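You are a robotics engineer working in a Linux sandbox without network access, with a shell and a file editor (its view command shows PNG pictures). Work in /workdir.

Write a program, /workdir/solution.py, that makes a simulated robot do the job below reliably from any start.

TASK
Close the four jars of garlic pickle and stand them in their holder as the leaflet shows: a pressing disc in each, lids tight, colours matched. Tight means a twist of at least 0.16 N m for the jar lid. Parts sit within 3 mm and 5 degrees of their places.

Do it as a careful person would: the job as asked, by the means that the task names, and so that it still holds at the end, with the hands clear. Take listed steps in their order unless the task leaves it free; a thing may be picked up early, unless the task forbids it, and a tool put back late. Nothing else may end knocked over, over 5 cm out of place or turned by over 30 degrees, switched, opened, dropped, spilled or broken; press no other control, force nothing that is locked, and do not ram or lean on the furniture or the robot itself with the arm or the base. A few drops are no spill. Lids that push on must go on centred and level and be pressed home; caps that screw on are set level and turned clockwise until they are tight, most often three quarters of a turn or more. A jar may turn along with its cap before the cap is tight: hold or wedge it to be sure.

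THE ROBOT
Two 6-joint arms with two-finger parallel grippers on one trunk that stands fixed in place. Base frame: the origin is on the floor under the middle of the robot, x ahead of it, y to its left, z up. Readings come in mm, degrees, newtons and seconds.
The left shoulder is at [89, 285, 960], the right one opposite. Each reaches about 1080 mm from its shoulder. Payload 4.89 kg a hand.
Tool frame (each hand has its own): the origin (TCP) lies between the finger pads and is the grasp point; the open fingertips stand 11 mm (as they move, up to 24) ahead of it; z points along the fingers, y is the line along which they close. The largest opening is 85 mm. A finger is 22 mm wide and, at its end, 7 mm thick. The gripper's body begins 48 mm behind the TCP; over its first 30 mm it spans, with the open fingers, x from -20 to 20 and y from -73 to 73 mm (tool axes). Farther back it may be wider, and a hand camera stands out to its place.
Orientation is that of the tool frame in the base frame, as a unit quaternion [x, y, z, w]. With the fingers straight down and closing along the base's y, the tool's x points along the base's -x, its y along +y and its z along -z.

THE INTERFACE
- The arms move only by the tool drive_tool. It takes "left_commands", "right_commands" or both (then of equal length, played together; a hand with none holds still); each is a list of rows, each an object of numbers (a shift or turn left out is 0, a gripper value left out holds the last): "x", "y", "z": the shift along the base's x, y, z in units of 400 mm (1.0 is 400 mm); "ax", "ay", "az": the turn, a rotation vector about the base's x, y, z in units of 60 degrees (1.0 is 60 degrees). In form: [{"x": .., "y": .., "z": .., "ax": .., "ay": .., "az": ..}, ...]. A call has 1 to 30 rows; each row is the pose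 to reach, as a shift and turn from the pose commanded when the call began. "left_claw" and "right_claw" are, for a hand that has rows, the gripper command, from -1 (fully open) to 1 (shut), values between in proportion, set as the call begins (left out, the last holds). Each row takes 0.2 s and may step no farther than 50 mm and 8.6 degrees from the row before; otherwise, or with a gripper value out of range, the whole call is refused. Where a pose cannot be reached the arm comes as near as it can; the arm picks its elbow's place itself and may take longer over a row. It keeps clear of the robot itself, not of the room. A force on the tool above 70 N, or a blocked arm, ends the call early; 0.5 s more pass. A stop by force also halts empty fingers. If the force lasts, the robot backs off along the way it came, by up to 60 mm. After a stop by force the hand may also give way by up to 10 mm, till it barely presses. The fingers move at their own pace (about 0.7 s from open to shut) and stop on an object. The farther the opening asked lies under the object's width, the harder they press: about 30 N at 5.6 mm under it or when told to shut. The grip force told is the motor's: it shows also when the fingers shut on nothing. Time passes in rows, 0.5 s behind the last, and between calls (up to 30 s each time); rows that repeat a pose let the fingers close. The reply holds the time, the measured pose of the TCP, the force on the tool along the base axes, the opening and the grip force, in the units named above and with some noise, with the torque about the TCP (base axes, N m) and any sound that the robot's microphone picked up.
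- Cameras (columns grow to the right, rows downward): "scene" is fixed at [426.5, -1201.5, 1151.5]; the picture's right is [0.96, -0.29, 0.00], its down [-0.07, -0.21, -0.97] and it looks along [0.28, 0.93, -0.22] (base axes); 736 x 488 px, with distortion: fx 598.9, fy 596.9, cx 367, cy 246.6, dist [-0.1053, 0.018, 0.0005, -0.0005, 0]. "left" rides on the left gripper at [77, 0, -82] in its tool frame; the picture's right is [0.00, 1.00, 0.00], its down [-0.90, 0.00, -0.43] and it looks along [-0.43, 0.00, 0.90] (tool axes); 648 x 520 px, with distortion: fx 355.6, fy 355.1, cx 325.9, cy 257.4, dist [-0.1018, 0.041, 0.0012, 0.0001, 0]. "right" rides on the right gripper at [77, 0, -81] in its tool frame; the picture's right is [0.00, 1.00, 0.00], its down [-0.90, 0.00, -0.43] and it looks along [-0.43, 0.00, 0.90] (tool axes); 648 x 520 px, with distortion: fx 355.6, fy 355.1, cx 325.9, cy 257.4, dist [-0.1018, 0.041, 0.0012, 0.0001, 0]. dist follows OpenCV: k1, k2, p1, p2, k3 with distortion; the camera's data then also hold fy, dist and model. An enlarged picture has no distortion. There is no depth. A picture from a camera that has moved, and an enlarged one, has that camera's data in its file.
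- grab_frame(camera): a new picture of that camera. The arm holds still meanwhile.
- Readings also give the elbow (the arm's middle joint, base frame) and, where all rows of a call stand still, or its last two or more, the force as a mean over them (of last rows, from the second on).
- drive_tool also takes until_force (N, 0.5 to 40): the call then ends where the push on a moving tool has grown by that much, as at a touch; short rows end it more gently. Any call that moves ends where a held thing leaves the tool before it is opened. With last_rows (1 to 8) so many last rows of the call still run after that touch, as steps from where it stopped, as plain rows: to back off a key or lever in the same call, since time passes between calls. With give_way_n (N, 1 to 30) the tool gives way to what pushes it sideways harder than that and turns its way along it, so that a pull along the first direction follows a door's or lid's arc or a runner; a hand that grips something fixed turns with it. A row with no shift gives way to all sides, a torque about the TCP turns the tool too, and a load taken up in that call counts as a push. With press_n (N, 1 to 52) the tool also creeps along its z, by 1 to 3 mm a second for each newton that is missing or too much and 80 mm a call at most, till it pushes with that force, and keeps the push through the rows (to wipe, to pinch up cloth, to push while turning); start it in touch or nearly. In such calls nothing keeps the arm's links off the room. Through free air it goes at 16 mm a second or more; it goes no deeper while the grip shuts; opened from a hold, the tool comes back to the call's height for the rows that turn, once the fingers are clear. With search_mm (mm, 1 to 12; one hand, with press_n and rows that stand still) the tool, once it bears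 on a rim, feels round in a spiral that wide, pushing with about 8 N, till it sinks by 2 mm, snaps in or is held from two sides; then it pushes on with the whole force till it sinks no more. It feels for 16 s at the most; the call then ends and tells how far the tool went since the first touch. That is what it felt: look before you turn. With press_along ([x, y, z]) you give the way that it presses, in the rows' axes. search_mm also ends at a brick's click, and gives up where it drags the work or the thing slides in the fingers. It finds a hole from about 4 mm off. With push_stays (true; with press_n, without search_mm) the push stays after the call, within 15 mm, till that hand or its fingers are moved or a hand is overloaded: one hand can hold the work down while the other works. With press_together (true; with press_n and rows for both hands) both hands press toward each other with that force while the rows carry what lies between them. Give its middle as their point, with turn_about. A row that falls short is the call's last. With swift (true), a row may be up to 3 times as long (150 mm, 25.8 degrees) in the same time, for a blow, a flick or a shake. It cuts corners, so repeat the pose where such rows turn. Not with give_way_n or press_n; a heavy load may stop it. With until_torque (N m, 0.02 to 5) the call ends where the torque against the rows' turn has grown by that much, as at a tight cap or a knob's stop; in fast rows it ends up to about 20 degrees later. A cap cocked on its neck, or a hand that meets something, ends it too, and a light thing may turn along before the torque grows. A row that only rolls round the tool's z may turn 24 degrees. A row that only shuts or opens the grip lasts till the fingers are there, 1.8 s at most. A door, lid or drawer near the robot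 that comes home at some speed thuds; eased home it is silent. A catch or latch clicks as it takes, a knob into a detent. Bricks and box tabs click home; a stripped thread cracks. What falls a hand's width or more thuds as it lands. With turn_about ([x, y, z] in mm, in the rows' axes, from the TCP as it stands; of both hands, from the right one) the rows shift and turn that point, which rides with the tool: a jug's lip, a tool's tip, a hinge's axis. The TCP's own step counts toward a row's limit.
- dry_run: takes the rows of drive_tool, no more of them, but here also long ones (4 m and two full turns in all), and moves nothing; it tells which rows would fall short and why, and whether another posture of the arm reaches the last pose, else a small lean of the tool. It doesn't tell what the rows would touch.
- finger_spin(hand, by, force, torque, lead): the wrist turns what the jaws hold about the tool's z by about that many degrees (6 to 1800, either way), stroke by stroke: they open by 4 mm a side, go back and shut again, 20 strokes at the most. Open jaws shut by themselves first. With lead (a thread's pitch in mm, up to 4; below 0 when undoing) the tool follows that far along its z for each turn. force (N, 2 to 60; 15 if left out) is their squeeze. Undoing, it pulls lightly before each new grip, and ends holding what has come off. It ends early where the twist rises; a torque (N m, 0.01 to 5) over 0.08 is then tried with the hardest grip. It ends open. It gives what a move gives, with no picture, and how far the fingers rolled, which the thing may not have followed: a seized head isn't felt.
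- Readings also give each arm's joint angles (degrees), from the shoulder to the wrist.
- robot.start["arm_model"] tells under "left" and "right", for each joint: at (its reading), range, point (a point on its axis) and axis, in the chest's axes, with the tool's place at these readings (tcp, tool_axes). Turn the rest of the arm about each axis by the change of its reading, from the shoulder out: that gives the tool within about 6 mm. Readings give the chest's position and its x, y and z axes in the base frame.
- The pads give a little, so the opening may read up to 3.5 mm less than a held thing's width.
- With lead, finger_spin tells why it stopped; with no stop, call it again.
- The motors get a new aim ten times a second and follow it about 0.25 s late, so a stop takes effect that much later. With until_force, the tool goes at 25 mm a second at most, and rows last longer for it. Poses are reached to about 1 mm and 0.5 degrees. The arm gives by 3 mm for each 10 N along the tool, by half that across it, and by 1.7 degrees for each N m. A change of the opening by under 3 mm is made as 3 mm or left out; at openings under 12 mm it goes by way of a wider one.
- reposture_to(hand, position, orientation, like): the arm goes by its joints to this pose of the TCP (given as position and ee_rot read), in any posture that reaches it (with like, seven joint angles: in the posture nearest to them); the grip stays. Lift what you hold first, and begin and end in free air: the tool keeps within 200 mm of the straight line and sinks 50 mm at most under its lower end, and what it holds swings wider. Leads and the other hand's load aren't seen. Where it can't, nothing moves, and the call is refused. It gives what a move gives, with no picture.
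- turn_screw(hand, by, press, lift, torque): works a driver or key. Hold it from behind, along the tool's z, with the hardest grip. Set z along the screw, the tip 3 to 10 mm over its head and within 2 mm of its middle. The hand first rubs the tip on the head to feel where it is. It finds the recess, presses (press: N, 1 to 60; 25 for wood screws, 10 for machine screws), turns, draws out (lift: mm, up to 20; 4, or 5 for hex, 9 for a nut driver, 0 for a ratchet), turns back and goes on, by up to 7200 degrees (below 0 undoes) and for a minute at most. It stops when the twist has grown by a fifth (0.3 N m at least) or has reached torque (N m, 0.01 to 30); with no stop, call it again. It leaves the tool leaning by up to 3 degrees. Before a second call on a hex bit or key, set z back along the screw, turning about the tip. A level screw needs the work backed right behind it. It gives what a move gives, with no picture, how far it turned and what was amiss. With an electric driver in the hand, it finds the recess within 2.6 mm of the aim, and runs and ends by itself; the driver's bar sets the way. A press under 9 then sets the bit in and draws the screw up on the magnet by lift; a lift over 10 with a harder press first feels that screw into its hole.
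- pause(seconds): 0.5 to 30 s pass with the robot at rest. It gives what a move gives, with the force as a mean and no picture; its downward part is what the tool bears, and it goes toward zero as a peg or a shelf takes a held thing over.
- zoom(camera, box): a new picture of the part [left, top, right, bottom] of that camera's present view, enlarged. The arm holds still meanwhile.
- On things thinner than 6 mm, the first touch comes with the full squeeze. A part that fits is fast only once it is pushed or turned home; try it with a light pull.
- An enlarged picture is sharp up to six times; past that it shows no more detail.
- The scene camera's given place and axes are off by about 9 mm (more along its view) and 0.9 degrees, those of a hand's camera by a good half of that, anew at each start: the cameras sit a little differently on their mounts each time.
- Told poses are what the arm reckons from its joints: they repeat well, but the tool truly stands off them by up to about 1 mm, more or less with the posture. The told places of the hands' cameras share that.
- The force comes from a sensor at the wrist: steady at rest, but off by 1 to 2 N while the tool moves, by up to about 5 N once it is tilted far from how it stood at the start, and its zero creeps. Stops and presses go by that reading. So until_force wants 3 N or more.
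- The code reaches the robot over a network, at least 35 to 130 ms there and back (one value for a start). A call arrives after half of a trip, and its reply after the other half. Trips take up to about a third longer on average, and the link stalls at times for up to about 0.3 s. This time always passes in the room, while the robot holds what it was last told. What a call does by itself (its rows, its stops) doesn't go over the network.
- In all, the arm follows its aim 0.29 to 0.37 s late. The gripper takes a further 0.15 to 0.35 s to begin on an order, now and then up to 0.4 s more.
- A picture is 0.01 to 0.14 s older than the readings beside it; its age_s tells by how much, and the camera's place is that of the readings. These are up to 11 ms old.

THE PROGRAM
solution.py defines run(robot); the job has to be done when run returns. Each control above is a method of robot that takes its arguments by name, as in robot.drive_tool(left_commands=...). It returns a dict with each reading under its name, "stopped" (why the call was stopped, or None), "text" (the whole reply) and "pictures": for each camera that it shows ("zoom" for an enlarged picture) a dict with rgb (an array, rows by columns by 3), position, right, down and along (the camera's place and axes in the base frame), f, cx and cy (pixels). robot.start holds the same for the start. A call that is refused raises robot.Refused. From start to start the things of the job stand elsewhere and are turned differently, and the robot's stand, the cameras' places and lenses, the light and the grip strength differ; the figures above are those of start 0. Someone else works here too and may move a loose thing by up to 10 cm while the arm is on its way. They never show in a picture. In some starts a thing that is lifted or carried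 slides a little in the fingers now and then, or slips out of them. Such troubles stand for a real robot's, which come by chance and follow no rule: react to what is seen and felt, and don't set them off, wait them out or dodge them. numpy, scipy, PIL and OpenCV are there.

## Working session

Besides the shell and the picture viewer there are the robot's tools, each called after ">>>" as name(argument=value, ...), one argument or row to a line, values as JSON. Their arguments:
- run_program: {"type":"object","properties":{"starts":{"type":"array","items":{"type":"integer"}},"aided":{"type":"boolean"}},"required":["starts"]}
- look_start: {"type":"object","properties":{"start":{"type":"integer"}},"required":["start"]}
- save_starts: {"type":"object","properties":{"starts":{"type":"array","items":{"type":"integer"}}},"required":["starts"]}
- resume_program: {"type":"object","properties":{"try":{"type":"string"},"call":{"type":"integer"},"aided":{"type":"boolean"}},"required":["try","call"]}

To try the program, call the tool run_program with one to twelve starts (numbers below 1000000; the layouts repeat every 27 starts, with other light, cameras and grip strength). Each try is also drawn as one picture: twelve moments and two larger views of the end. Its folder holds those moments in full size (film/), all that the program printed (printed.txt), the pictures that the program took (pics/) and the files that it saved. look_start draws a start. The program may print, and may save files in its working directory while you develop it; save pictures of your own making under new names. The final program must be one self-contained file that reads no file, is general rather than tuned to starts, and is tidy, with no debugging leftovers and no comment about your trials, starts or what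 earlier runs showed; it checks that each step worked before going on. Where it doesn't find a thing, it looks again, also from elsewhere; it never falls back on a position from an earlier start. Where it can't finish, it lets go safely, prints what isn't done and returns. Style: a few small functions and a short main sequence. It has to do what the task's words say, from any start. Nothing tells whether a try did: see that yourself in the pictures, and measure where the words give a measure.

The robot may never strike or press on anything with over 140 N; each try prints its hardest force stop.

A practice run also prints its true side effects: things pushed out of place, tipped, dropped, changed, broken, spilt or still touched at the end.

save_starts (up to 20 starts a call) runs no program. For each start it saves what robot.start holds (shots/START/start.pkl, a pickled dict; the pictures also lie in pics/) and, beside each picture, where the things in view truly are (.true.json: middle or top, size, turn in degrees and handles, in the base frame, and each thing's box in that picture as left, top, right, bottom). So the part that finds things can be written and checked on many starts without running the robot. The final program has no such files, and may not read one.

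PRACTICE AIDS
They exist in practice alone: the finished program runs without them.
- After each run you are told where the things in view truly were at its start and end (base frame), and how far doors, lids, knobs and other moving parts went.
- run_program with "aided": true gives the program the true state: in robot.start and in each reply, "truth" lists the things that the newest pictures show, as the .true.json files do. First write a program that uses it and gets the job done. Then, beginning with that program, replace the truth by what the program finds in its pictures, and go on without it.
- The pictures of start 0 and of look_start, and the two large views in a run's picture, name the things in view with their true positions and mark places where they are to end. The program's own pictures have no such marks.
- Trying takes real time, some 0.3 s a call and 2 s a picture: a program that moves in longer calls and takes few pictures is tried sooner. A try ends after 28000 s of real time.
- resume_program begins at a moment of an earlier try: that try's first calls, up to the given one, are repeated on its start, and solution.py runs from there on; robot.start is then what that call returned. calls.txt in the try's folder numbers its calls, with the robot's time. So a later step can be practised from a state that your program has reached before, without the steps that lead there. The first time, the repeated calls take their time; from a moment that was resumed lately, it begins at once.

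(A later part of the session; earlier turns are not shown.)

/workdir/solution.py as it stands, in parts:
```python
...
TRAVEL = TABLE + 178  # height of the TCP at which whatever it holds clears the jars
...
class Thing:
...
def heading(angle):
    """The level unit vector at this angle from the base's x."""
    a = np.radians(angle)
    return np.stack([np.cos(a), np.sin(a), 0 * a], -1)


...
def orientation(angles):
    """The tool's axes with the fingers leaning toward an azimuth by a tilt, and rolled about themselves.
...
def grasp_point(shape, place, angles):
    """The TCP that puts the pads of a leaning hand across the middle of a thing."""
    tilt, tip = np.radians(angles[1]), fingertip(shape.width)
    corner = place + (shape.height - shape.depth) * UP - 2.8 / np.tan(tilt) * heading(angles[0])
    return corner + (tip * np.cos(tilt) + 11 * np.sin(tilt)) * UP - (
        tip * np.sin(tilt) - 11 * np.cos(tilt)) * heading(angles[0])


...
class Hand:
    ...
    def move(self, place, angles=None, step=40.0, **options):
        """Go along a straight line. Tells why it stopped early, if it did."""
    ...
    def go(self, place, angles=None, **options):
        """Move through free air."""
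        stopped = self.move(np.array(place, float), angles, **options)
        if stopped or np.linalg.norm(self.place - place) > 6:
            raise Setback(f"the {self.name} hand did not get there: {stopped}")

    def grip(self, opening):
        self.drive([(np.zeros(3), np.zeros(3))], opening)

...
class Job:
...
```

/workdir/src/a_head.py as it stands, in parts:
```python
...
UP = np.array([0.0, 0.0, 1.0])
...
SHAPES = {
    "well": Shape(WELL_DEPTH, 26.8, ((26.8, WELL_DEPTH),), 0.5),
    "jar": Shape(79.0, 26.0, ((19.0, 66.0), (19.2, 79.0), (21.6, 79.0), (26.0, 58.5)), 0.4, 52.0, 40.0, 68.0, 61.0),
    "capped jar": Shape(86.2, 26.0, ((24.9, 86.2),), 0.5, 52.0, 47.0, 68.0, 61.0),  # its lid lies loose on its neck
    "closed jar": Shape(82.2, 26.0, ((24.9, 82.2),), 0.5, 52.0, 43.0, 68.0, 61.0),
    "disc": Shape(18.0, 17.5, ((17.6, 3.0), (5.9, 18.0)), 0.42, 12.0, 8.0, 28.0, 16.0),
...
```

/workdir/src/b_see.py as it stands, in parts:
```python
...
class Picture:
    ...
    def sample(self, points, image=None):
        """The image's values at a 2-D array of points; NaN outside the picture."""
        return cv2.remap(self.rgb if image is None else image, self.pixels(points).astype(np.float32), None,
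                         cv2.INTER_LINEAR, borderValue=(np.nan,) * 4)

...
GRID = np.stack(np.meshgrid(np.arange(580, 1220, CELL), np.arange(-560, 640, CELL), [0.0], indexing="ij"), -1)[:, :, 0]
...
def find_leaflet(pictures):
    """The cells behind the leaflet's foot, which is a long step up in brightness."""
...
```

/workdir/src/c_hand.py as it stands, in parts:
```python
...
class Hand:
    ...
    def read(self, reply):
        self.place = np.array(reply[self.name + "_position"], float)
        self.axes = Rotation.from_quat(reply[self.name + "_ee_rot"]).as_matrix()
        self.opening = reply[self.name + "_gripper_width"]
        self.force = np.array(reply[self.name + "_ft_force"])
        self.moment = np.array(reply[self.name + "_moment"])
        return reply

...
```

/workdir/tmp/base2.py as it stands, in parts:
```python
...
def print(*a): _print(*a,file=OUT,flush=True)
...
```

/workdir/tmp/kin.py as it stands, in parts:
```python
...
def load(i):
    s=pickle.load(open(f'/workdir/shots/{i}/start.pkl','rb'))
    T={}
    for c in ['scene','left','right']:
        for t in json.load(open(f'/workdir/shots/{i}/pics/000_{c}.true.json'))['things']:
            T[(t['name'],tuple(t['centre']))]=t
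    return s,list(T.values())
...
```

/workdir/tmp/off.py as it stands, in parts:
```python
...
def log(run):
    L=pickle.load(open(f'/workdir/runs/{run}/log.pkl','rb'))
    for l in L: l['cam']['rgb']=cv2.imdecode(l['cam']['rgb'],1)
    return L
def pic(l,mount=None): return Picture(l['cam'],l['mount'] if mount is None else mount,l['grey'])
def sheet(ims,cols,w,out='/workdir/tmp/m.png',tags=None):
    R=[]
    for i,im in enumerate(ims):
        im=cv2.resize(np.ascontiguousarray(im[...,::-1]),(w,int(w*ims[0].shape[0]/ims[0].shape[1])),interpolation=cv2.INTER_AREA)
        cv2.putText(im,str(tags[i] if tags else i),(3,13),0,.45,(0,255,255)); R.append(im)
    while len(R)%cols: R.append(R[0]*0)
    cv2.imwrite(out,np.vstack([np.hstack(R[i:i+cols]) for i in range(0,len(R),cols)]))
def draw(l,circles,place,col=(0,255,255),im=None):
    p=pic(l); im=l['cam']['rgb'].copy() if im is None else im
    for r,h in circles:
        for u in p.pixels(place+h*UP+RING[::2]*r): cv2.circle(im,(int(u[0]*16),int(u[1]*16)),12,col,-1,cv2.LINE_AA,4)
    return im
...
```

>>> run_program(
  starts=[0,3,4,7,9,13,18,19],
  aided=true,
)

```text
start 0: the program ran to its end; ended at 271 s after 192 calls; force stops 0; side effects: none; picture: runs/018_start0/film.png
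truly, at the start (base frame, mm): wooden jar holder middle [899.0, 45.0, 752.0], turned -94.0 degrees; pickle jar middle [789.0, -88.0, 779.0], turned -95.0 degrees; pressing disc middle [811.0, -347.0, 749.0], turned -118.0 degrees; pickle jar middle [739.0, 257.0, 779.0], turned -74.0 degrees; pressing disc middle [972.0, 351.0, 749.0], turned -110.0 degrees; pickle jar middle [776.0, 137.0, 779.0], turned -104.0 degrees; pressing disc middle [862.0, -267.0, 749.0], turned -116.0 degrees; pickle jar middle [792.0, -264.0, 779.0], turned -93.0 degrees; pressing disc middle [1000.0, 417.0, 749.0], turned -121.0 degrees; jar lid middle [870.0, 257.0, 747.0], turned -84.0 degrees; jar lid middle [996.0, -278.0, 747.0], turned -76.0 degrees; jar lid middle [888.0, -181.0, 747.0], turned -98.0 degrees; jar lid middle [867.0, 335.0, 747.0], turned -103.0 degrees
truly, at the end (base frame, mm): wooden jar holder middle [900.0, 45.0, 752.0], turned -95.0 degrees; pickle jar middle [916.0, 152.0, 785.0], turned -95.0 degrees; pressing disc middle [811.0, -347.0, 749.0], turned -118.0 degrees; pickle jar middle [910.0, 80.0, 785.0], turned -108.0 degrees; pressing disc middle [972.0, 351.0, 749.0], turned -110.0 degrees; pickle jar middle [629.0, 387.0, 766.0], turned -48.0 degrees; pressing disc middle [862.0, -267.0, 749.0], turned -116.0 degrees; pickle jar middle [792.0, -264.0, 779.0], turned -93.0 degrees; jar lid middle [870.0, 257.0, 747.0], turned -84.0 degrees; jar lid middle [996.0, -278.0, 747.0], turned -76.0 degrees; jar lid middle [888.0, -181.0, 747.0], turned -98.0 degrees; jar lid middle [867.0, 335.0, 747.0], turned -103.0 degrees; leaflet middle [1094.0, 85.0, 873.0], turned -86.0 degrees
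gave up stand_jar green

start 3: the program ran to its end; ended at 603 s after 398 calls; force stops 0; side effects: none; picture: runs/018_start3/film.png
truly, at the start (base frame, mm): wooden jar holder middle [909.0, 57.0, 752.0], turned -104.0 degrees; pickle jar middle [769.0, -56.0, 779.0], turned -111.0 degrees; pressing disc middle [853.0, -335.0, 749.0], turned -105.0 degrees; pickle jar middle [782.0, 255.0, 779.0], turned -100.0 degrees; pressing disc middle [744.0, 355.0, 749.0], turned -76.0 degrees; pickle jar middle [778.0, 173.0, 779.0], turned -104.0 degrees; pressing disc middle [923.0, -311.0, 749.0], turned -82.0 degrees; pickle jar middle [856.0, -236.0, 779.0], turned -107.0 degrees; pressing disc middle [884.0, 409.0, 749.0], turned -120.0 degrees; jar lid middle [902.0, 262.0, 747.0], turned -91.0 degrees; jar lid middle [1052.0, -139.0, 747.0], turned -96.0 degrees; jar lid middle [938.0, -208.0, 747.0], turned -82.0 degrees; jar lid middle [946.0, 329.0, 747.0], turned -92.0 degrees
truly, at the end (base frame, mm): wooden jar holder middle [900.0, 42.0, 752.0], turned -106.0 degrees; pickle jar middle [937.0, 144.0, 785.0], turned -113.0 degrees; pressing disc middle [874.0, -74.0, 817.0], turned -112.0 degrees; pickle jar middle [917.0, 75.0, 785.0], turned -141.0 degrees; pressing disc middle [918.0, 75.0, 815.0], turned -79.0 degrees; pickle jar middle [955.0, -139.0, 766.0], turned 165.0 degrees; pressing disc middle [965.0, -106.0, 764.0], turned -25.0 degrees; pickle jar middle [876.0, -69.0, 789.0], turned -112.0 degrees; pressing disc middle [937.0, 144.0, 815.0], turned -126.0 degrees; jar lid middle [937.0, 144.0, 826.0], turned -93.0 degrees; jar lid middle [917.0, 75.0, 826.0], turned -106.0 degrees; jar lid middle [965.0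, -100.0, 766.0], turned -16.0 degrees; jar lid middle [946.0, 329.0, 747.0], turned -92.0 degrees; leaflet middle [1165.0, 123.0, 873.0], turned -96.0 degrees
gave up add_lid green

start 4: the program ran to its end; ended at 384 s after 271 calls; force stops 0; side effects: none; picture: runs/018_start4/film.png
truly, at the start (base frame, mm): wooden jar holder middle [885.0, 61.0, 752.0], turned -90.0 degrees; pickle jar middle [874.0, -156.0, 779.0], turned -92.0 degrees; pressing disc middle [846.0, -229.0, 749.0], turned -119.0 degrees; pickle jar middle [775.0, 275.0, 779.0], turned -82.0 degrees; pressing disc middle [756.0, 418.0, 749.0], turned -91.0 degrees; pickle jar middle [733.0, 132.0, 779.0], turned -120.0 degrees; pressing disc middle [976.0, -359.0, 749.0], turned -122.0 degrees; pickle jar middle [771.0, -262.0, 779.0], turned -40.0 degrees; pressing disc middle [934.0, 431.0, 749.0], turned -101.0 degrees; jar lid middle [929.0, 262.0, 747.0], turned -120.0 degrees; jar lid middle [956.0, -243.0, 747.0], turned -70.0 degrees; jar lid middle [1015.0, -81.0, 747.0], turned -112.0 degrees; jar lid middle [1009.0, 358.0, 747.0], turned -66.0 degrees
truly, at the end (base frame, mm): wooden jar holder middle [885.0, 61.0, 752.0], turned -90.0 degrees; pickle jar middle [894.0, 168.0, 785.0], turned -92.0 degrees; pressing disc middle [894.0, 24.0, 815.0], turned -118.0 degrees; pickle jar middle [894.0, 96.0, 785.0], turned -107.0 degrees; pressing disc middle [894.0, 96.0, 815.0], turned -91.0 degrees; pickle jar middle [894.0, 24.0, 785.0], turned -151.0 degrees; pressing disc middle [976.0, -359.0, 749.0], turned -122.0 degrees; pickle jar middle [892.0, -48.0, 785.0], turned -48.0 degrees; pressing disc middle [895.0, 168.0, 815.0], turned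 -102.0 degrees; jar lid middle [929.0, 262.0, 747.0], turned -120.0 degrees; jar lid middle [956.0, -243.0, 747.0], turned -70.0 degrees; jar lid middle [1015.0, -81.0, 747.0], turned -112.0 degrees; jar lid middle [1009.0, 358.0, 747.0], turned -66.0 degrees; leaflet middle [1175.0, 53.0, 873.0], turned -87.0 degrees
gave up add_disc blue

start 7: the program ran to its end; ended at 1213 s after 745 calls; force stops 0; side effects: none; picture: runs/018_start7/film.png
truly, at the start (base frame, mm): wooden jar holder middle [867.0, 46.0, 752.0], turned -83.0 degrees; pickle jar middle [860.0, -160.0, 779.0], turned -110.0 degrees; pressing disc middle [836.0, -348.0, 749.0], turned -102.0 degrees; pickle jar middle [729.0, 351.0, 779.0], turned -107.0 degrees; pressing disc middle [847.0, 469.0, 749.0], turned -103.0 degrees; pickle jar middle [790.0, 265.0, 779.0], turned -119.0 degrees; pressing disc middle [949.0, -317.0, 749.0], turned -123.0 degrees; pickle jar middle [762.0, -275.0, 779.0], turned -47.0 degrees; pressing disc middle [819.0, 341.0, 749.0], turned -73.0 degrees; jar lid middle [982.0, 138.0, 747.0], turned -73.0 degrees; jar lid middle [859.0, -261.0, 747.0], turned -91.0 degrees; jar lid middle [951.0, -205.0, 747.0], turned -96.0 degrees; jar lid middle [952.0, 250.0, 747.0], turned -92.0 degrees
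truly, at the end (base frame, mm): wooden jar holder middle [868.0, 47.0, 752.0], turned -83.0 degrees; pickle jar middle [862.0, 155.0, 785.0], turned -107.0 degrees; pressing disc middle [889.0, -58.0, 815.0], turned -102.0 degrees; pickle jar middle [871.0, 84.0, 785.0], turned -131.0 degrees; pressing disc middle [863.0, 156.0, 815.0], turned -101.0 degrees; pickle jar middle [880.0, 12.0, 785.0], turned -136.0 degrees; pickle jar middle [889.0, -59.0, 785.0], turned -48.0 degrees; pressing disc middle [872.0, 83.0, 815.0], turned -73.0 degrees; jar lid middle [862.0, 155.0, 822.0], turned -61.0 degrees; jar lid middle [871.0, 84.0, 822.0], turned -79.0 degrees; jar lid middle [880.0, 12.0, 822.0], turned -86.0 degrees; jar lid middle [889.0, -59.0, 822.0], turned -82.0 degrees

start 9: the program ran to its end; ended at 1181 s after 681 calls; force stops 0; side effects: none; picture: runs/018_start9/film.png
truly, at the start (base frame, mm): wooden jar holder middle [839.0, 51.0, 752.0], turned -90.0 degrees; pickle jar middle [784.0, -151.0, 779.0], turned -92.0 degrees; pressing disc middle [843.0, -265.0, 749.0], turned -72.0 degrees; pickle jar middle [730.0, 235.0, 779.0], turned -135.0 degrees; pressing disc middle [760.0, 388.0, 749.0], turned -60.0 degrees; pickle jar middle [861.0, 265.0, 779.0], turned -103.0 degrees; pressing disc middle [854.0, -374.0, 749.0], turned -107.0 degrees; pickle jar middle [752.0, -245.0, 779.0], turned -89.0 degrees; pressing disc middle [967.0, 451.0, 749.0], turned -79.0 degrees; jar lid middle [1010.0, 179.0, 747.0], turned -108.0 degrees; jar lid middle [927.0, -256.0, 747.0], turned -70.0 degrees; jar lid middle [902.0, -171.0, 747.0], turned -86.0 degrees; jar lid middle [875.0, 344.0, 747.0], turned -72.0 degrees
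truly, at the end (base frame, mm): wooden jar holder middle [839.0, 51.0, 752.0], turned -90.0 degrees; pickle jar middle [847.0, 159.0, 785.0], turned -93.0 degrees; pressing disc middle [847.0, 15.0, 815.0], turned -74.0 degrees; pickle jar middle [848.0, 87.0, 785.0], turned -160.0 degrees; pressing disc middle [848.0, 87.0, 815.0], turned -60.0 degrees; pickle jar middle [847.0, 15.0, 785.0], turned -129.0 degrees; pressing disc middle [849.0, -56.0, 815.0], turned -107.0 degrees; pickle jar middle [848.0, -57.0, 785.0], turned -90.0 degrees; pressing disc middle [847.0, 159.0, 815.0], turned -80.0 degrees; jar lid middle [847.0, 159.0, 822.0], turned -109.0 degrees; jar lid middle [848.0, 87.0, 822.0], turned -69.0 degrees; jar lid middle [847.0, 15.0, 822.0], turned -88.0 degrees; jar lid middle [848.0, -57.0, 822.0], turned -73.0 degrees

start 13: the program ran to its end; ended at 1258 s after 736 calls; force stops 0; side effects: none; picture: runs/018_start13/film.png
truly, at the start (base frame, mm): wooden jar holder middle [907.0, 58.0, 752.0], turned -106.0 degrees; pickle jar middle [802.0, -157.0, 779.0], turned -129.0 degrees; pressing disc middle [743.0, -233.0, 749.0], turned -105.0 degrees; pickle jar middle [791.0, 349.0, 779.0], turned -88.0 degrees; pressing disc middle [855.0, 455.0, 749.0], turned -118.0 degrees; pickle jar middle [754.0, 224.0, 779.0], turned -100.0 degrees; pressing disc middle [857.0, -339.0, 749.0], turned -111.0 degrees; pickle jar middle [836.0, -250.0, 779.0], turned -58.0 degrees; pressing disc middle [962.0, 452.0, 749.0], turned -66.0 degrees; jar lid middle [997.0, 267.0, 747.0], turned -108.0 degrees; jar lid middle [965.0, -255.0, 747.0], turned -85.0 degrees; jar lid middle [926.0, -156.0, 747.0], turned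 -64.0 degrees; jar lid middle [852.0, 271.0, 747.0], turned -90.0 degrees
truly, at the end (base frame, mm): wooden jar holder middle [907.0, 59.0, 752.0], turned -106.0 degrees; pickle jar middle [944.0, 160.0, 785.0], turned -131.0 degrees; pressing disc middle [904.0, 23.0, 815.0], turned -104.0 degrees; pickle jar middle [924.0, 92.0, 785.0], turned -128.0 degrees; pressing disc middle [945.0, 160.0, 815.0], turned -119.0 degrees; pickle jar middle [905.0, 22.0, 785.0], turned -139.0 degrees; pressing disc middle [885.0, -47.0, 815.0], turned -110.0 degrees; pickle jar middle [885.0, -47.0, 785.0], turned -56.0 degrees; pressing disc middle [925.0, 93.0, 815.0], turned -65.0 degrees; jar lid middle [944.0, 160.0, 822.0], turned -102.0 degrees; jar lid middle [924.0, 92.0, 822.0], turned -94.0 degrees; jar lid middle [905.0, 22.0, 822.0], turned -61.0 degrees; jar lid middle [885.0, -47.0, 822.0], turned -89.0 degrees

start 18: the program ran to its end; ended at 205 s after 137 calls; force stops 0; side effects: none; picture: runs/018_start18/film.png
truly, at the start (base frame, mm): wooden jar holder middle [834.0, 58.0, 752.0], turned -85.0 degrees; pickle jar middle [835.0, -147.0, 779.0], turned -109.0 degrees; pressing disc middle [842.0, -345.0, 749.0], turned -66.0 degrees; pickle jar middle [768.0, 355.0, 779.0], turned -93.0 degrees; pressing disc middle [861.0, 454.0, 749.0], turned -58.0 degrees; pickle jar middle [869.0, 262.0, 779.0], turned -88.0 degrees; pressing disc middle [917.0, -364.0, 749.0], turned -76.0 degrees; pickle jar middle [840.0, -240.0, 779.0], turned -78.0 degrees; pressing disc middle [964.0, 344.0, 749.0], turned -52.0 degrees; jar lid middle [943.0, 206.0, 747.0], turned -95.0 degrees; jar lid middle [914.0, -262.0, 747.0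], turned -85.0 degrees; jar lid middle [941.0, -179.0, 747.0], turned -67.0 degrees; jar lid middle [1056.0, 347.0, 747.0], turned -82.0 degrees
truly, at the end (base frame, mm): wooden jar holder middle [834.0, 58.0, 752.0], turned -85.0 degrees; pickle jar middle [835.0, -147.0, 779.0], turned -109.0 degrees; pressing disc middle [842.0, -345.0, 749.0], turned -66.0 degrees; pickle jar middle [768.0, 355.0, 779.0], turned -93.0 degrees; pressing disc middle [861.0, 454.0, 749.0], turned -58.0 degrees; pickle jar middle [869.0, 262.0, 779.0], turned -88.0 degrees; pressing disc middle [917.0, -364.0, 749.0], turned -76.0 degrees; pickle jar middle [840.0, -240.0, 779.0], turned -78.0 degrees; pressing disc middle [964.0, 344.0, 749.0], turned -52.0 degrees; jar lid middle [943.0, 206.0, 747.0], turned -95.0 degrees; jar lid middle [914.0, -262.0, 747.0], turned -85.0 degrees; jar lid middle [941.0, -179.0, 747.0], turned -67.0 degrees; jar lid middle [1056.0, 347.0, 747.0], turned -82.0 degrees; leaflet middle [1154.0, -5.0, 873.0], turned -69.0 degrees
gave up stand_jar red

start 19: the program ran to its end; ended at 676 s after 469 calls; force stops 0; side effects: none; picture: runs/018_start19/film.png
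truly, at the start (base frame, mm): wooden jar holder middle [896.0, 49.0, 752.0], turned -112.0 degrees; pickle jar middle [772.0, -184.0, 779.0], turned -115.0 degrees; pressing disc middle [964.0, -258.0, 749.0], turned -74.0 degrees; pickle jar middle [771.0, 367.0, 779.0], turned -88.0 degrees; pressing disc middle [944.0, 366.0, 749.0], turned -77.0 degrees; pickle jar middle [746.0, 188.0, 779.0], turned -61.0 degrees; pressing disc middle [890.0, -343.0, 749.0], turned -71.0 degrees; pickle jar middle [780.0, -270.0, 779.0], turned -65.0 degrees; pressing disc middle [839.0, 411.0, 749.0], turned -79.0 degrees; jar lid middle [874.0, 251.0, 747.0], turned -79.0 degrees; jar lid middle [869.0, -227.0, 747.0], turned -105.0 degrees; jar lid middle [947.0, -165.0, 747.0], turned -100.0 degrees; jar lid middle [1030.0, 252.0, 747.0], turned -109.0 degrees
truly, at the end (base frame, mm): wooden jar holder middle [896.0, 49.0, 752.0], turned -111.0 degrees; pressing disc middle [892.0, 5.0, 755.0], turned -34.0 degrees; pickle jar middle [917.0, 79.0, 785.0], turned -136.0 degrees; pressing disc middle [918.0, 80.0, 815.0], turned -71.0 degrees; pickle jar middle [746.0, 188.0, 779.0], turned -61.0 degrees; pressing disc middle [864.0, -55.0, 815.0], turned -72.0 degrees; pickle jar middle [863.0, -55.0, 785.0], turned -65.0 degrees; jar lid middle [917.0, 79.0, 826.0], turned -73.0 degrees; jar lid middle [889.0, 13.0, 759.0], turned -102.0 degrees; jar lid middle [1030.0, 252.0, 747.0], turned -109.0 degrees; leaflet middle [1209.0, 141.0, 873.0], turned -87.0 degrees
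gave up add_lid green
```

```bash
cd /workdir; cat > tmp/an.py <<'E'
import sys,re,numpy as np
def nums(s): return [float(x) for x in re.findall(r'-?\d+\.?\d*',s)]
LIM={'jar':.48,'disc':.52,'lid':.62,'well':.62}
for run in sys.argv[1:]:
    print('#####',run); step=''; shown=True; n=0; last=None
    for l in open(f'/workdir/runs/{run}/out.txt'):
        l=l.rstrip(); bad=False
        if ' == ' in l: step=l; shown=False; continue
        if any(k in l for k in ('SETBACK','searched',' ! ','end;','NOTE')): bad=True
        elif ' plan ' in l: bad=nums(l.split('plan')[1])[0]>45
        elif ' look#' in l or ' held#' in l:
            s=float(re.search(r' s (\S+)',l)[1]); m=nums(l.split('moved')[1].split(']')[0]); t=re.search(r'tilt (\d+)',l)
            e=nums(l.split('err')[1].split(']')[0]) if 'err' in l else [0,0,0]; k=l.split(' [')[0].split()[-1]
            bad=s<LIM[k] or max(map(abs,m[:2]))>5 or abs(m[2])>2.5 or max(abs(e[0]),abs(e[1]))>2.9 or abs(e[2])>2.5 or (t and int(t[1])>1)
        elif ' down ' in l: bad=max(map(abs,nums(l.split('[')[1].split(']')[0])))>1.6
        elif ' found ' in l: bad=float(l.split()[-1])<(0.66 if 'solid' in l else .85)
        if bad:
            if not shown: print(step); shown=True
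            n+=1
            if n<14 or 'end;' in l: print('  ',re.sub(r' +',' ',l)[:150])
E
python3 tmp/an.py 018_start0 018_start18 018_start4 018_start3 018_start19
```

```text
##### 018_start0
108 == stand_jar yellow
   131 down yellow jar [ 0.6 -0.3 6.7] [3. 1. 0.4]
   131 held#29 c82 yellow jar [909. 81. 747.1] moved [ 0. 0.6 -5.6] s 0.56 err [-0. -0. 1.1] tilt 1 yaw -106
136 == stand_jar green
   150 ! left call 95 stopped in row 5 (left hand): the held thing left the tool; the commanded pose is now the measured one
   153 SETBACK the left hand did not get there: stopped in row 5 (left hand): the held thing left the tool; the commanded pose is now the measured one
153 == stand_jar green
   190 look#45 c127 green jar [639.5 385.7 740. ] moved [ -8.5 -10.3 0. ] s 0.40 err [10.5 -1.3 10. ] tilt 90 yaw -48
   194 SETBACK the green jar is not where it should be
194 == stand_jar green
   220 found solid [640. 404.] 0.6
   231 look#58 c160 green jar [638. 391.6 740. ] moved [ -2. -12.4 0. ] s 0.37 err [ 9. 4.6 10. ] tilt 90 yaw -48
   235 SETBACK the green jar is not where it should be
235 == stand_jar green
   271 look#71 c191 green jar [909. 13.1 746. ] moved [5.6 4.6 0. ] s 0.33 err [ -1. -66.9 0. ] tilt 0 yaw -108
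   271 SETBACK the green jar is not where it should be
   271 end; calls 192 real 297
##### 018_start18
0 == stand_jar red
   71 plan 989.2 left [-86. 47. 180.]
   84 look#20 c49 red jar [836.5 166.5 746. ] moved [2.4 0.5 0. ] s 0.39 err [-32.5 -95.5 6. ] tilt 0 yaw -88
   84 SETBACK the red jar is not where it should be
84 == stand_jar red
   112 plan 989.2 left [-86. 47. 180.]
   124 look#33 c78 red jar [836. 167.3 746. ] moved [1.9 1.3 0. ] s 0.39 err [-33. -94.7 6. ] tilt 0 yaw -88
   124 SETBACK the red jar is not where it should be
124 == stand_jar red
   152 found solid [1018. 322.] 0.65
   152 plan 919.3 left [-78. 54. 180.]
   164 look#46 c107 red jar [834.6 171.8 746. ] moved [0.5 5.8 0. ] s 0.38 err [-34.4 -90.2 6. ] tilt 0 yaw -88
   164 SETBACK the red jar is not where it should be
164 == stand_jar red
   193 plan 363.6 left [-78. 54. 180.]
   205 look#59 c136 red jar [834.6 171.8 746. ] moved [0.5 5.8 0. ] s 0.38 err [-34.4 -90.2 6. ] tilt 0 yaw -88
   205 SETBACK the red jar is not where it should be
   205 end; calls 137 real 232
##### 018_start4
159 == stand_jar blue
   176 look#37 c115 blue well [892.1 -47.2 746. ] moved [-0.7 0.1 0. ] s 0.61
241 == add_disc green
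   259 held#53 c174 green disc [893.5 25. 885.7] moved [0.2 0.4 4.3] s 0.59 err [-0.5 0. 3.7] tilt 0 yaw -119
   265 down green disc [-0.1 -0.1 4.3] [ 1. -1.3 0.5]
   265 held#54 c177 green disc [893.4 23.8 805.3] moved [ 0.2 -0.3 -5. ] s 0.63 err [-0.6 -0.2 -0.7] tilt 0 yaw -119
268 == add_disc blue
   270 look#56 c183 blue disc [886.8 -41.1 806. ] moved [-5.4 6.6 0. ] s 0.34 err [ -7.2 -65.1 0. ] tilt 0 yaw -118
   270 SETBACK the blue disc is not where it should be
271 == add_disc blue
   308 look#69 c213 blue disc [892.2 -52.3 806. ] moved [-0.6 -5. 0. ] s 0.35 err [ -1.8 -76.3 0. ] tilt 0 yaw -118
   308 SETBACK the blue disc is not where it should be
308 == add_disc blue
   334 plan 109.3 right [ 102. 25. -180.]
   344 look#82 c241 blue disc [886.5 -44.2 806. ] moved [-6.3 3.1 0. ] s 0.29 err [ -7.5 -68.2 0. ] tilt 0 yaw -118
   344 SETBACK the blue disc is not where it should be
344 == add_disc blue
   374 plan 59.3 right [ 30. 25. -180.]
   383 look#95 c270 blue disc [886.6 -45.2 806. ] moved [-6.2 2.1 0. ] s 0.32 err [ -7.4 -69.2 0. ] tilt 0 yaw -118
   383 end; calls 271 real 419
##### 018_start3
169 == stand_jar blue
   179 look#35 c108 blue jar [ 856.2 -236.6 740. ] moved [6.2 1.4 0. ] s 0.58 err [ 0.2 -0.6 0. ] tilt 0 yaw -107
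293 == add_disc blue
   310 look#57 c194 blue jar [890.6 -48.1 746. ] moved [-0.1 0.9 0. ] s 0.47 err [ 0.6 -0.1 0. ] tilt 0 yaw -106
354 == add_lid yellow
   372 ! right call 232 stopped in row 5 (right hand): the held thing left the tool; the commanded pose is now the measured one
   377 SETBACK the right hand did not get there: stopped in row 5 (right hand): the held thing left the tool; the commanded pose is now the measured one
442 == add_lid green
   453 held#85 c288 green lid [ 937.8 -207.9 740. ] moved [0. 0.1 0. ] s 0.55 err [-0.2 0.1 0. ] tilt 0 yaw -82
   457 SETBACK the green lid is not where it should be
457 == add_lid green
   505 held#99 c325 green lid [ 937.9 -207.6 740. ] moved [0. 0.3 0. ] s 0.58 err [-0.1 -0.6 0. ] tilt 0 yaw -82
   513 held#101 c331 green lid [907.3 20.4 899.9] moved [-0.6 -0.6 7.6] s 0.61 err [1.3 1.4 3.9] tilt 3 yaw -83
   517 down green lid [0.7 0.6 3.2] [-0.5 1. 1.1]
   517 held#102 c334 green lid [908. 21. 821.8] moved [-0.3 -0.5 -0.1] s 0.55 err [2. 1. 3.8] tilt 2 yaw -83
   521 held#103 c337 green lid [ 938.8 -207.2 902.3] moved [ 0.2 0.1 10.1] s 0.54 err [2.8 1.8 7.3] tilt 3 yaw -83
   524 SETBACK the green lid is not where it should be
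524 == add_lid green
   563 look#116 c368 green lid [890.9 6.3 818.7] moved [-5.2 -3.1 0. ] s 0.35 err [-26.1 -68.7 -0.3] tilt 0 yaw -106
563 == add_lid green
   602 end; calls 398 real 642
##### 018_start19
0 == stand_jar red
   69 plan 341.9 left [-94. 54. 180.]
   81 look#20 c49 red jar [945.7 151.1 746. ] moved [2.6 5.1 0. ] s 0.39 err [199.7 -36.9 6. ] tilt 0 yaw -61
   81 SETBACK the red jar is not where it should be
81 == stand_jar red
   107 plan 2659.6 left [-54. 40. 180.] [-86. 40. 180.]
146 == stand_jar yellow
   146 plan 1088.6 left [-46. 54. 180.] [-94. 54. 180.]
   164 look#40 c106 yellow well [904.7 81. 746. ] moved [-12.2 2.1 0. ] s 0.30
   177 SETBACK the yellow well is not where it should be
177 == stand_jar yellow
   203 plan 528.5 left [-46. 47. 180.] [-86. 47. 180.]
   228 look#56 c152 yellow well [916.5 79.1 746. ] moved [-0.4 0.2 0. ] s 0.46
   241 SETBACK the yellow well is not where it should be
241 == stand_jar yellow
   269 plan 2701.5 left [-46. 25. 180.] [-94. 25. 180.]
304 == stand_jar green
   304 plan 52.7 right [ 94. 54. -180.]
   312 look#75 c208 green jar [892.8 6.1 746. ] moved [ 2.1 -5.7 0. ] s 0.42 err [-23.2 -72.9 0. ] tilt 0 yaw -136
341 == add_disc red
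370 == add_disc yellow
397 == add_disc green
453 == add_lid red
483 == add_lid yellow
513 == add_lid green
540 == add_lid green
599 == add_lid green
636 == add_lid green
   676 end; calls 469 real 727
```

```bash
cd /workdir; sed -n '/stand_jar green/,/SETBACK/p' runs/018_start0/out.txt | head -9 | cut -c1-170; grep -E "^ *(9[2-7])\b" runs/018_start0/calls.txt | cut -c1-250; sed -n '/add_lid yellow/,$p' runs/018_start3/out.txt | grep -vE "found|holder " | cut -c1-260 | head -42; for r in 7 9 13; do grep -c "left the tool" runs/018_start$r/out.txt; done
```

```text
136 == stand_jar green
136 plan 0.1 left [-46.  25. 180.] [-78.  25. 180.]
139 look#31 c89 green jar [774.8 136.7 740. ] moved [0.8 0.7 0. ] s 0.57 err [-1.2 -0.3  0. ] tilt 0 yaw -104
146 held#32 c93 green jar [775.  136.7 740. ] moved [0.2 0.  0. ] s 0.57 err [-1.   0.7  0. ] tilt 0 yaw -104
150   ! left call 95 stopped in row 5 (left hand): the held thing left the tool; the commanded pose is now the measured one 
153 SETBACK the left hand did not get there: stopped in row 5 (left hand): the held thing left the tool; the commanded pose is now the measured one
153 == stand_jar green
180 holder [906.  46. -94.] [905.9  44.4 -94.1]
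180   found white [972. 350.] 1.0
92 146.2 s drive_tool
93 146.4 s zoom
94 148.1 s drive_tool
95 149.5 s drive_tool
96 151.0 s drive_tool
97 152.9 s drive_tool
354 == add_lid yellow
354 plan 21.2 right [  46.   40. -180.] [  46.   40. -180.]
364 look#65 c226 yellow lid [1052.4 -139.3  740. ] moved [ 0.4 -3.3  0. ] s 0.77 err [ 0.4 -0.3  0. ] tilt 0 yaw -96
369 held#66 c230 yellow lid [1052.  -138.8  740. ] moved [-0.4  0.5  0. ] s 0.70 err [-0.  -0.8  0. ] tilt 0 yaw -96
372   ! right call 232 stopped in row 5 (right hand): the held thing left the tool; the commanded pose is now the measured one 
377 SETBACK the right hand did not get there: stopped in row 5 (right hand): the held thing left the tool; the commanded pose is now the measured one
377 truth [('holder', 908, 58, 752, -104, 0), ('jar', 942, 161, 785, -111, 0), ('disc', 890, -48, 815, -104, 0), ('jar', 925, 91, 785, -139, 0), ('disc', 925, 91, 815, -77, 0), ('jar', 907, 21, 785, -145, 0), ('disc', 907, 20, 815, -81, 0), ('jar', 890, -48, 7
377 == add_lid yellow
409 survey#78 [('lid', 'yellow', 1054, -146), ('lid', 'green', 936, -206), ('lid', 'blue', 944, 332)]
409 plan 21.1 right [  46.   40. -180.] [  46.   40. -180.]
419 look#79 c265 yellow lid [1054.6 -149.2  740. ] moved [ 0.6 -3.2  0. ] s 0.78 err [ 0.6 -1.2  0. ] tilt 0 yaw -104
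425 held#80 c269 yellow lid [1054.4 -149.   740. ] moved [-0.2  0.2  0. ] s 0.69 err [ 0.4 -1.   0. ] tilt 0 yaw -104
431 look#81 c273 yellow jar [925.1  90.9 746. ] moved [0.4 0.3 0. ] s 0.57 err [ 0.1 -0.1  0. ] tilt 0 yaw -139
433 held#82 c275 yellow lid [925.1  90.4 892.2] moved [ 0.2  0.  -0.8] s 0.74 err [ 0.1 -0.6 -0.8] tilt 0 yaw -104
438 down yellow lid [ 0.2  0.1 -0.8] [-1.   2.5  1.3]
442 look#83 c281 yellow lid [925.6  90.8 818.7] moved [ 0.5 -0.1  0. ] s 0.79 err [ 0.6 -1.2 -0.3] tilt 0 yaw -104
442 == add_lid green
442 plan -2.7 right [  46.   25. -180.] [  46.   25. -180.]
447 look#84 c284 green lid [ 937.8 -208.   740. ] moved [ 1.8 -2.   0. ] s 0.64 err [-0.2  0.   0. ] tilt 0 yaw -82
453 held#85 c288 green lid [ 937.8 -207.9  740. ] moved [0.  0.1 0. ] s 0.55 err [-0.2  0.1  0. ] tilt 0 yaw -82
457 SETBACK the green lid is not where it should be
457 truth [('holder', 908, 58, 752, -104, 0), ('jar', 942, 161, 785, -111, 0), ('disc', 890, -48, 815, -104, 0), ('jar', 925, 92, 785, -139, 0), ('disc', 925, 91, 815, -77, 0), ('jar', 907, 21, 785, -145, 0), ('disc', 907, 20, 815, -81, 0), ('jar', 890, -48, 7
457 == add_lid green
491 survey#97 [('lid', 'green', 936, -206), ('lid', 'blue', 944, 332)]
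491 plan -2.7 right [  46.   25. -180.] [  46.   25. -180.]
500 look#98 c321 green lid [ 937.9 -207.9  740. ] moved [ 1.9 -1.9  0. ] s 0.66 err [-0.1  0.1  0. ] tilt 0 yaw -82
505 held#99 c325 green lid [ 937.9 -207.6  740. ] moved [0.  0.3 0. ] s 0.58 err [-0.1 -0.6  0. ] tilt 0 yaw -82
512 look#100 c329 green jar [907.7  21.  746. ] moved [-0.2  0.4  0. ] s 0.52 err [ 0.7 -0.   0. ] tilt 0 yaw -145
513 held#101 c331 green lid [907.3  20.4 899.9] moved [-0.6 -0.6  7.6] s 0.61 err [1.3 1.4 3.9] tilt 3 yaw -83
517 down green lid [0.7 0.6 3.2] [-0.5  1.   1.1]
517 held#102 c334 green lid [908.   21.  821.8] moved [-0.3 -0.5 -0.1] s 0.55 err [2.  1.  3.8] tilt 2 yaw -83
521 held#103 c337 green lid [ 938.8 -207.2  902.3] moved [ 0.2  0.1 10.1] s 0.54 err [2.8 1.8 7.3] tilt 3 yaw -83
524 SETBACK the green lid is not where it should be
524 truth [('holder', 900, 42, 752, -106, 0), ('jar', 937, 144, 785, -113, 0), ('disc', 874, -74, 817, -112, 9), ('jar', 917, 75, 785, -141, 0), ('disc', 918, 75, 815, -79, 0), ('jar', 955, -139, 766, 165, 90), ('jar', 876, -69, 789, -112, 9), ('disc', 937, 14
524 == add_lid green
555 survey#115 [('lid', 'blue', 944, 330)]
555 plan -0.3 right [  46.   25. -180.]
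563 look#116 c368 green lid [890.9   6.3 818.7] moved [-5.2 -3.1  0. ] s 0.35 err [-26.1 -68.7  -0.3] tilt 0 yaw -106
563 SETBACK the green lid is not where it should be
563 truth [('holder', 900, 42, 752, -106, 0), ('jar', 937, 144, 785, -113, 0), ('disc', 874, -74, 817, -112, 9), ('jar', 917, 75, 785, -141, 0), ('disc', 918, 75, 815, -79, 0), ('jar', 955, -139, 766, 165, 90), ('jar', 876, -69, 789, -112, 9), ('disc', 937, 14
563 == add_lid green
595 survey#128 [('lid', 'blue', 944, 332)]
0
0
0
```

```bash
cd /workdir; cat > tmp/t11.py <<'E'
exec(open('/workdir/tmp/off.py').read())
def surveys(run):
    L=log(run); S=[l for l in L if l.get('tag')=='scan']; out=[]
    for i in range(0,len(S)-11,12):
        T={(t['name'],*t['centre']):t for l in S[i:i+12] for t in l['truth'] or []}
        out.append(([pic(l) for l in S[i:i+12]],list(T.values())))
    return out
if __name__=='__main__':
    ims=[]
    for run in sys.argv[1:]:
        P,T=surveys(run)[0]; lf=find_leaflet(P)
        im=np.nan_to_num(np.nanmedian([p.sample(GRID+742*UP) for p in P],0))*140; im[...,2]+=lf*80
        ims.append(np.clip(im,0,255).astype(np.uint8)[::-1,::-1])
    sheet(ims,2,560)
E
python3 tmp/t11.py 018_start18 018_start19 018_start4 018_start9 2>/dev/null
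```

```text
(no output)
```

View /workdir/tmp/m.png

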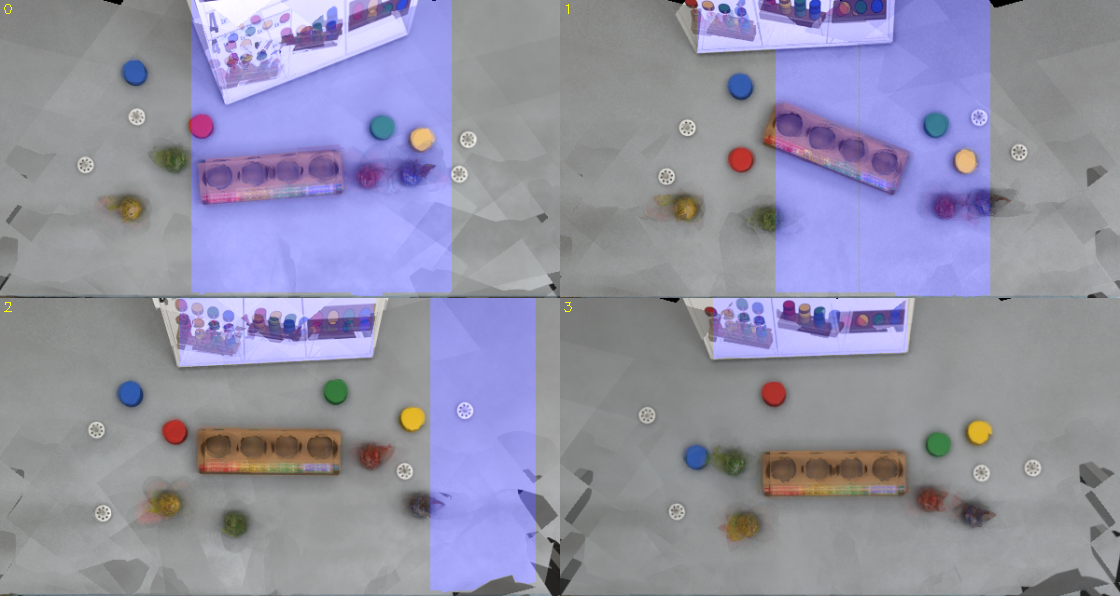

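```bash
cd /workdir; cat > tmp/t12.py <<'E'
exec(open('/workdir/tmp/off.py').read())
A=log('018_start0'); B=log('018_start3')
ls=[A[32],A[45],A[37],A[38],B[85],B[101],B[102],B[103]]
ims=[draw(l,SHAPES[l['kind']].circles,l['found']) if 'found' in l else l['cam']['rgb'] for l in ls]
sheet(ims,4,330)
print([t for t in A[45]['truth'] if t['name'].endswith('jar')])
E
python3 tmp/t12.py; grep -E "^ *(33[4-9]|34[0-3])\b" runs/018_start3/calls.txt | cut -c1-250
```

```text
[{'name': 'pickle jar', 'centre': [916.0, 152.0, 785.0], 'size': [52.0, 52.0, 79.0], 'yaw': -95.0, 'tilt': 0, 'foot_top_z': [746.0, 825.0]}, {'name': 'pickle jar', 'centre': [910.0, 80.0, 785.0], 'size': [52.0, 52.0, 79.0], 'yaw': -108.0, 'tilt': 0, 'foot_top_z': [746.0, 825.0]}, {'name': 'pickle jar', 'centre': [629.0, 387.0, 766.0], 'size': [52.0, 52.0, 79.0], 'yaw': -48.0, 'tilt': 90, 'foot_top_z': [730.0, 802.0]}, {'name': 'pickle jar', 'centre': [792.0, -264.0, 779.0], 'size': [52.0, 52.0, 79.0], 'yaw': -93.0, 'tilt': 0, 'foot_top_z': [740.0, 819.0]}]
334 517.5 s zoom
335 518.9 s drive_tool
336 521.1 s drive_tool
337 521.3 s zoom
338 522.7 s drive_tool
339 524.1 s drive_tool
340 524.2 s grab_frame
341 527.8 s drive_tool
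342 530.0 s drive_tool
343 530.1 s grab_frame
```

View /workdir/tmp/m.png

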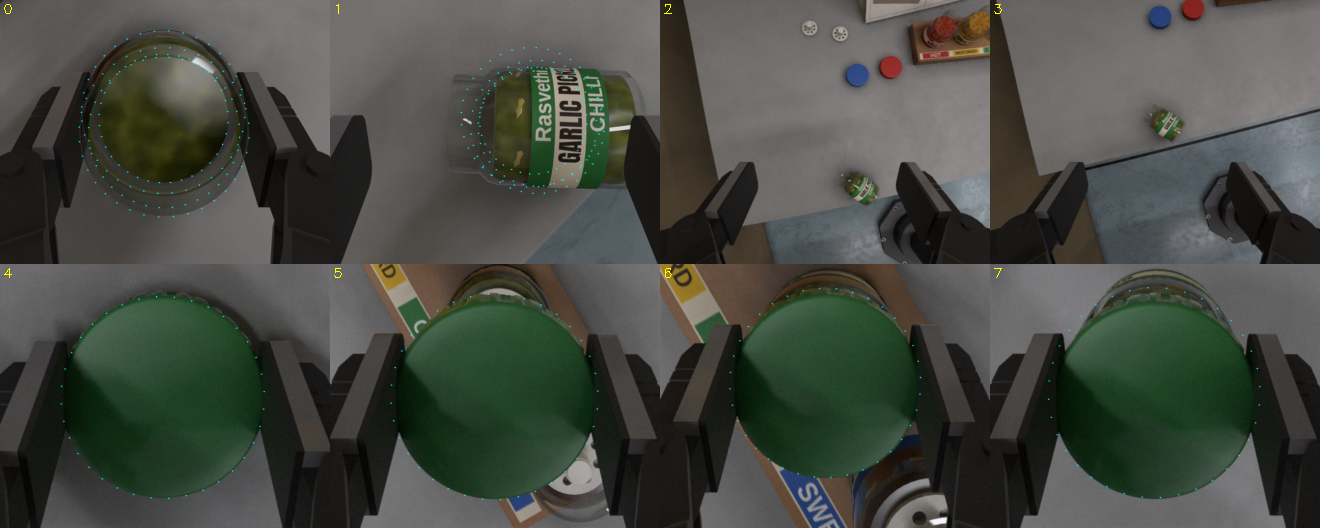

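```bash
cd /workdir; cat > tmp/expb.sh <<'E'
#!/bin/bash
# practice build: sources + a test routine
cd /workdir; cat src/[a-z]_*.py tmp/exp_head.py $1 > solution.py; python3 -m py_compile solution.py; rm -rf __pycache__
E
chmod +x tmp/expb.sh
cat > tmp/exp_head.py <<'E'

def resumed(robot, mounts=None, grey=None):
    s = robot.start
    s.setdefault("chest position", [0, 0, 960])
    s.setdefault("arm_model", {n: {"point": [[89, y, 0]]} for n, y in (("left", 285), ("right", -285))})
    job = Job(robot)
    for i, h in enumerate(job.hands):
        z = h.axes[:, 2]; az = np.degrees(np.arctan2(z[1], z[0])); tilt = np.degrees(np.arccos(-z[2]))
        roll = min(range(-180, 181), key=lambda r: abs(orientation([az, tilt, r]) - h.axes).sum())
        h.angles = np.array([az, tilt, h.side * 180.0 if abs(roll) > 175 else roll])
        if mounts: h.mount = np.array(mounts[i])
    return job
def jars(robot):
    T = robot.grab_frame(camera="scene")["truth"]
    return [(t["name"].split()[-1], *[int(x) for x in t["centre"]], t["tilt"]) for t in T if t["name"].endswith("jar")]
E
cat > tmp/e1.py <<'E'
def _run(robot):
    job = resumed(robot); h = job.left; jar = Thing("jar", "green", np.array([774.8, 136.7, 740.]))
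    h.angles = np.array([-46., 25, 180])
    tcp = grasp_point(jar.shape, jar.place, h.angles) + 6 * heading(-46.0)
    h.go(tcp + 48 * UP); h.move(tcp, step=4, until_force=4); h.grip(0)
    print(h.move(h.place + 24 * UP, step=8), h.move(np.r_[h.place[:2], TRAVEL], step=25), h.place, h.opening)
    robot.pause(seconds=3); print(jars(robot))
E
tmp/expb.sh tmp/e1.py; python3 - <<'E'
import pickle; s=pickle.load(open('/workdir/shots/0/start.pkl','rb')); m=s['arm_model']
for h in ('left','right'): print(m[h]['point'][0], m[h]['range'], m[h]['at'])
E
```

```text
[60.0, 420.0, 0.0] [[-170.0, 170.0], [-95.0, 112.0], [0.0, 0.0], [2.0, 164.0], [-66.0, 273.0], [-170.0, 170.0], [-175.0, 175.0]] [-12.26, 13.0, 0.0, 83.41, 96.36, 90.0, -12.27]
[60.0, -420.0, 0.0] [[-170.0, 170.0], [-95.0, 112.0], [0.0, 0.0], [2.0, 164.0], [-66.0, 273.0], [-170.0, 170.0], [-175.0, 175.0]] [14.88, 6.32, 0.0, 94.92, 101.27, 89.92, 14.93]
```

>>> resume_program(
  try="018_start0",
  call=89,
  aided=true,
)

```text
start 0: the program ran to its end; ended at 153 s after 7 calls; force stops 0; side effects: none; picture: runs/019_start0/film.png
truly, at the start (base frame, mm): wooden jar holder middle [899.0, 45.0, 752.0], turned -94.0 degrees; pickle jar middle [789.0, -88.0, 779.0], turned -95.0 degrees; pressing disc middle [811.0, -347.0, 749.0], turned -118.0 degrees; pickle jar middle [739.0, 257.0, 779.0], turned -74.0 degrees; pressing disc middle [972.0, 351.0, 749.0], turned -110.0 degrees; pickle jar middle [776.0, 137.0, 779.0], turned -104.0 degrees; pressing disc middle [862.0, -267.0, 749.0], turned -116.0 degrees; pickle jar middle [792.0, -264.0, 779.0], turned -93.0 degrees; pressing disc middle [1000.0, 417.0, 749.0], turned -121.0 degrees; jar lid middle [870.0, 257.0, 747.0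], turned -84.0 degrees; jar lid middle [996.0, -278.0, 747.0], turned -76.0 degrees; jar lid middle [888.0, -181.0, 747.0], turned -98.0 degrees; jar lid middle [867.0, 335.0, 747.0], turned -103.0 degrees
truly, at the end (base frame, mm): wooden jar holder middle [899.0, 45.0, 752.0], turned -94.0 degrees; pickle jar middle [915.0, 152.0, 785.0], turned -95.0 degrees; pressing disc middle [811.0, -347.0, 749.0], turned -118.0 degrees; pickle jar middle [909.0, 81.0, 785.0], turned -106.0 degrees; pressing disc middle [972.0, 351.0, 749.0], turned -110.0 degrees; pickle jar middle [780.0, 148.0, 779.0], turned -107.0 degrees; pressing disc middle [862.0, -267.0, 749.0], turned -116.0 degrees; pickle jar middle [792.0, -264.0, 779.0], turned -93.0 degrees; pressing disc middle [1000.0, 417.0, 749.0], turned -121.0 degrees; jar lid middle [870.0, 257.0, 747.0], turned -84.0 degrees; jar lid middle [996.0, -278.0, 747.0], turned -76.0 degrees; jar lid middle [888.0, -181.0, 747.0], turned -98.0 degrees; jar lid middle [867.0, 335.0, 747.0], turned -103.0 degrees; leaflet middle [1094.0, 85.0, 873.0], turned -86.0 degrees
None stopped in row 5 (left hand): the held thing left the tool; the commanded pose is now the measured one [775.5 136.2 917.7] 30.0
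[('jar', 915, 152, 785, 0), ('jar', 909, 81, 785, 0), ('jar', 780, 148, 779, 0), ('jar', 792, -264, 779, 0)]
```

```bash
cd /workdir; sed -i 's/+ 6 \* heading/+ 4 * heading/' tmp/e1.py; tmp/expb.sh tmp/e1.py
```

```text
(no output)
```

>>> resume_program(
  try="018_start0",
  call=89,
  aided=true,
)

```text
start 0: the program ran to its end; ended at 153 s after 7 calls; force stops 0; side effects: pickle jar green is still touched; picture: runs/020_start0/film.png
truly, at the start (base frame, mm): wooden jar holder middle [899.0, 45.0, 752.0], turned -94.0 degrees; pickle jar middle [789.0, -88.0, 779.0], turned -95.0 degrees; pressing disc middle [811.0, -347.0, 749.0], turned -118.0 degrees; pickle jar middle [739.0, 257.0, 779.0], turned -74.0 degrees; pressing disc middle [972.0, 351.0, 749.0], turned -110.0 degrees; pickle jar middle [776.0, 137.0, 779.0], turned -104.0 degrees; pressing disc middle [862.0, -267.0, 749.0], turned -116.0 degrees; pickle jar middle [792.0, -264.0, 779.0], turned -93.0 degrees; pressing disc middle [1000.0, 417.0, 749.0], turned -121.0 degrees; jar lid middle [870.0, 257.0, 747.0], turned -84.0 degrees; jar lid middle [996.0, -278.0, 747.0], turned -76.0 degrees; jar lid middle [888.0, -181.0, 747.0], turned -98.0 degrees; jar lid middle [867.0, 335.0, 747.0], turned -103.0 degrees
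truly, at the end (base frame, mm): wooden jar holder middle [899.0, 45.0, 752.0], turned -94.0 degrees; pickle jar middle [915.0, 152.0, 785.0], turned -95.0 degrees; pressing disc middle [811.0, -347.0, 749.0], turned -118.0 degrees; pickle jar middle [909.0, 81.0, 785.0], turned -106.0 degrees; pickle jar middle [776.0, 136.0, 896.0], turned -104.0 degrees; pressing disc middle [862.0, -267.0, 749.0], turned -116.0 degrees; pickle jar middle [792.0, -264.0, 779.0], turned -93.0 degrees; jar lid middle [870.0, 257.0, 747.0], turned -84.0 degrees; jar lid middle [996.0, -278.0, 747.0], turned -76.0 degrees; jar lid middle [888.0, -181.0, 747.0], turned -98.0 degrees; jar lid middle [867.0, 335.0, 747.0], turned -103.0 degrees; leaflet middle [1094.0, 85.0, 873.0], turned -86.0 degrees
None None [774.3 136.8 918.6] 51.4
[('jar', 915, 152, 785, 0), ('jar', 909, 81, 785, 0), ('jar', 776, 136, 896, 0), ('jar', 792, -264, 779, 0)]
```

```bash
cd /workdir; sed -i 's/+ 4 \* heading/+ 8.5 * heading/' tmp/e1.py; tmp/expb.sh tmp/e1.py
```

```text
(no output)
```

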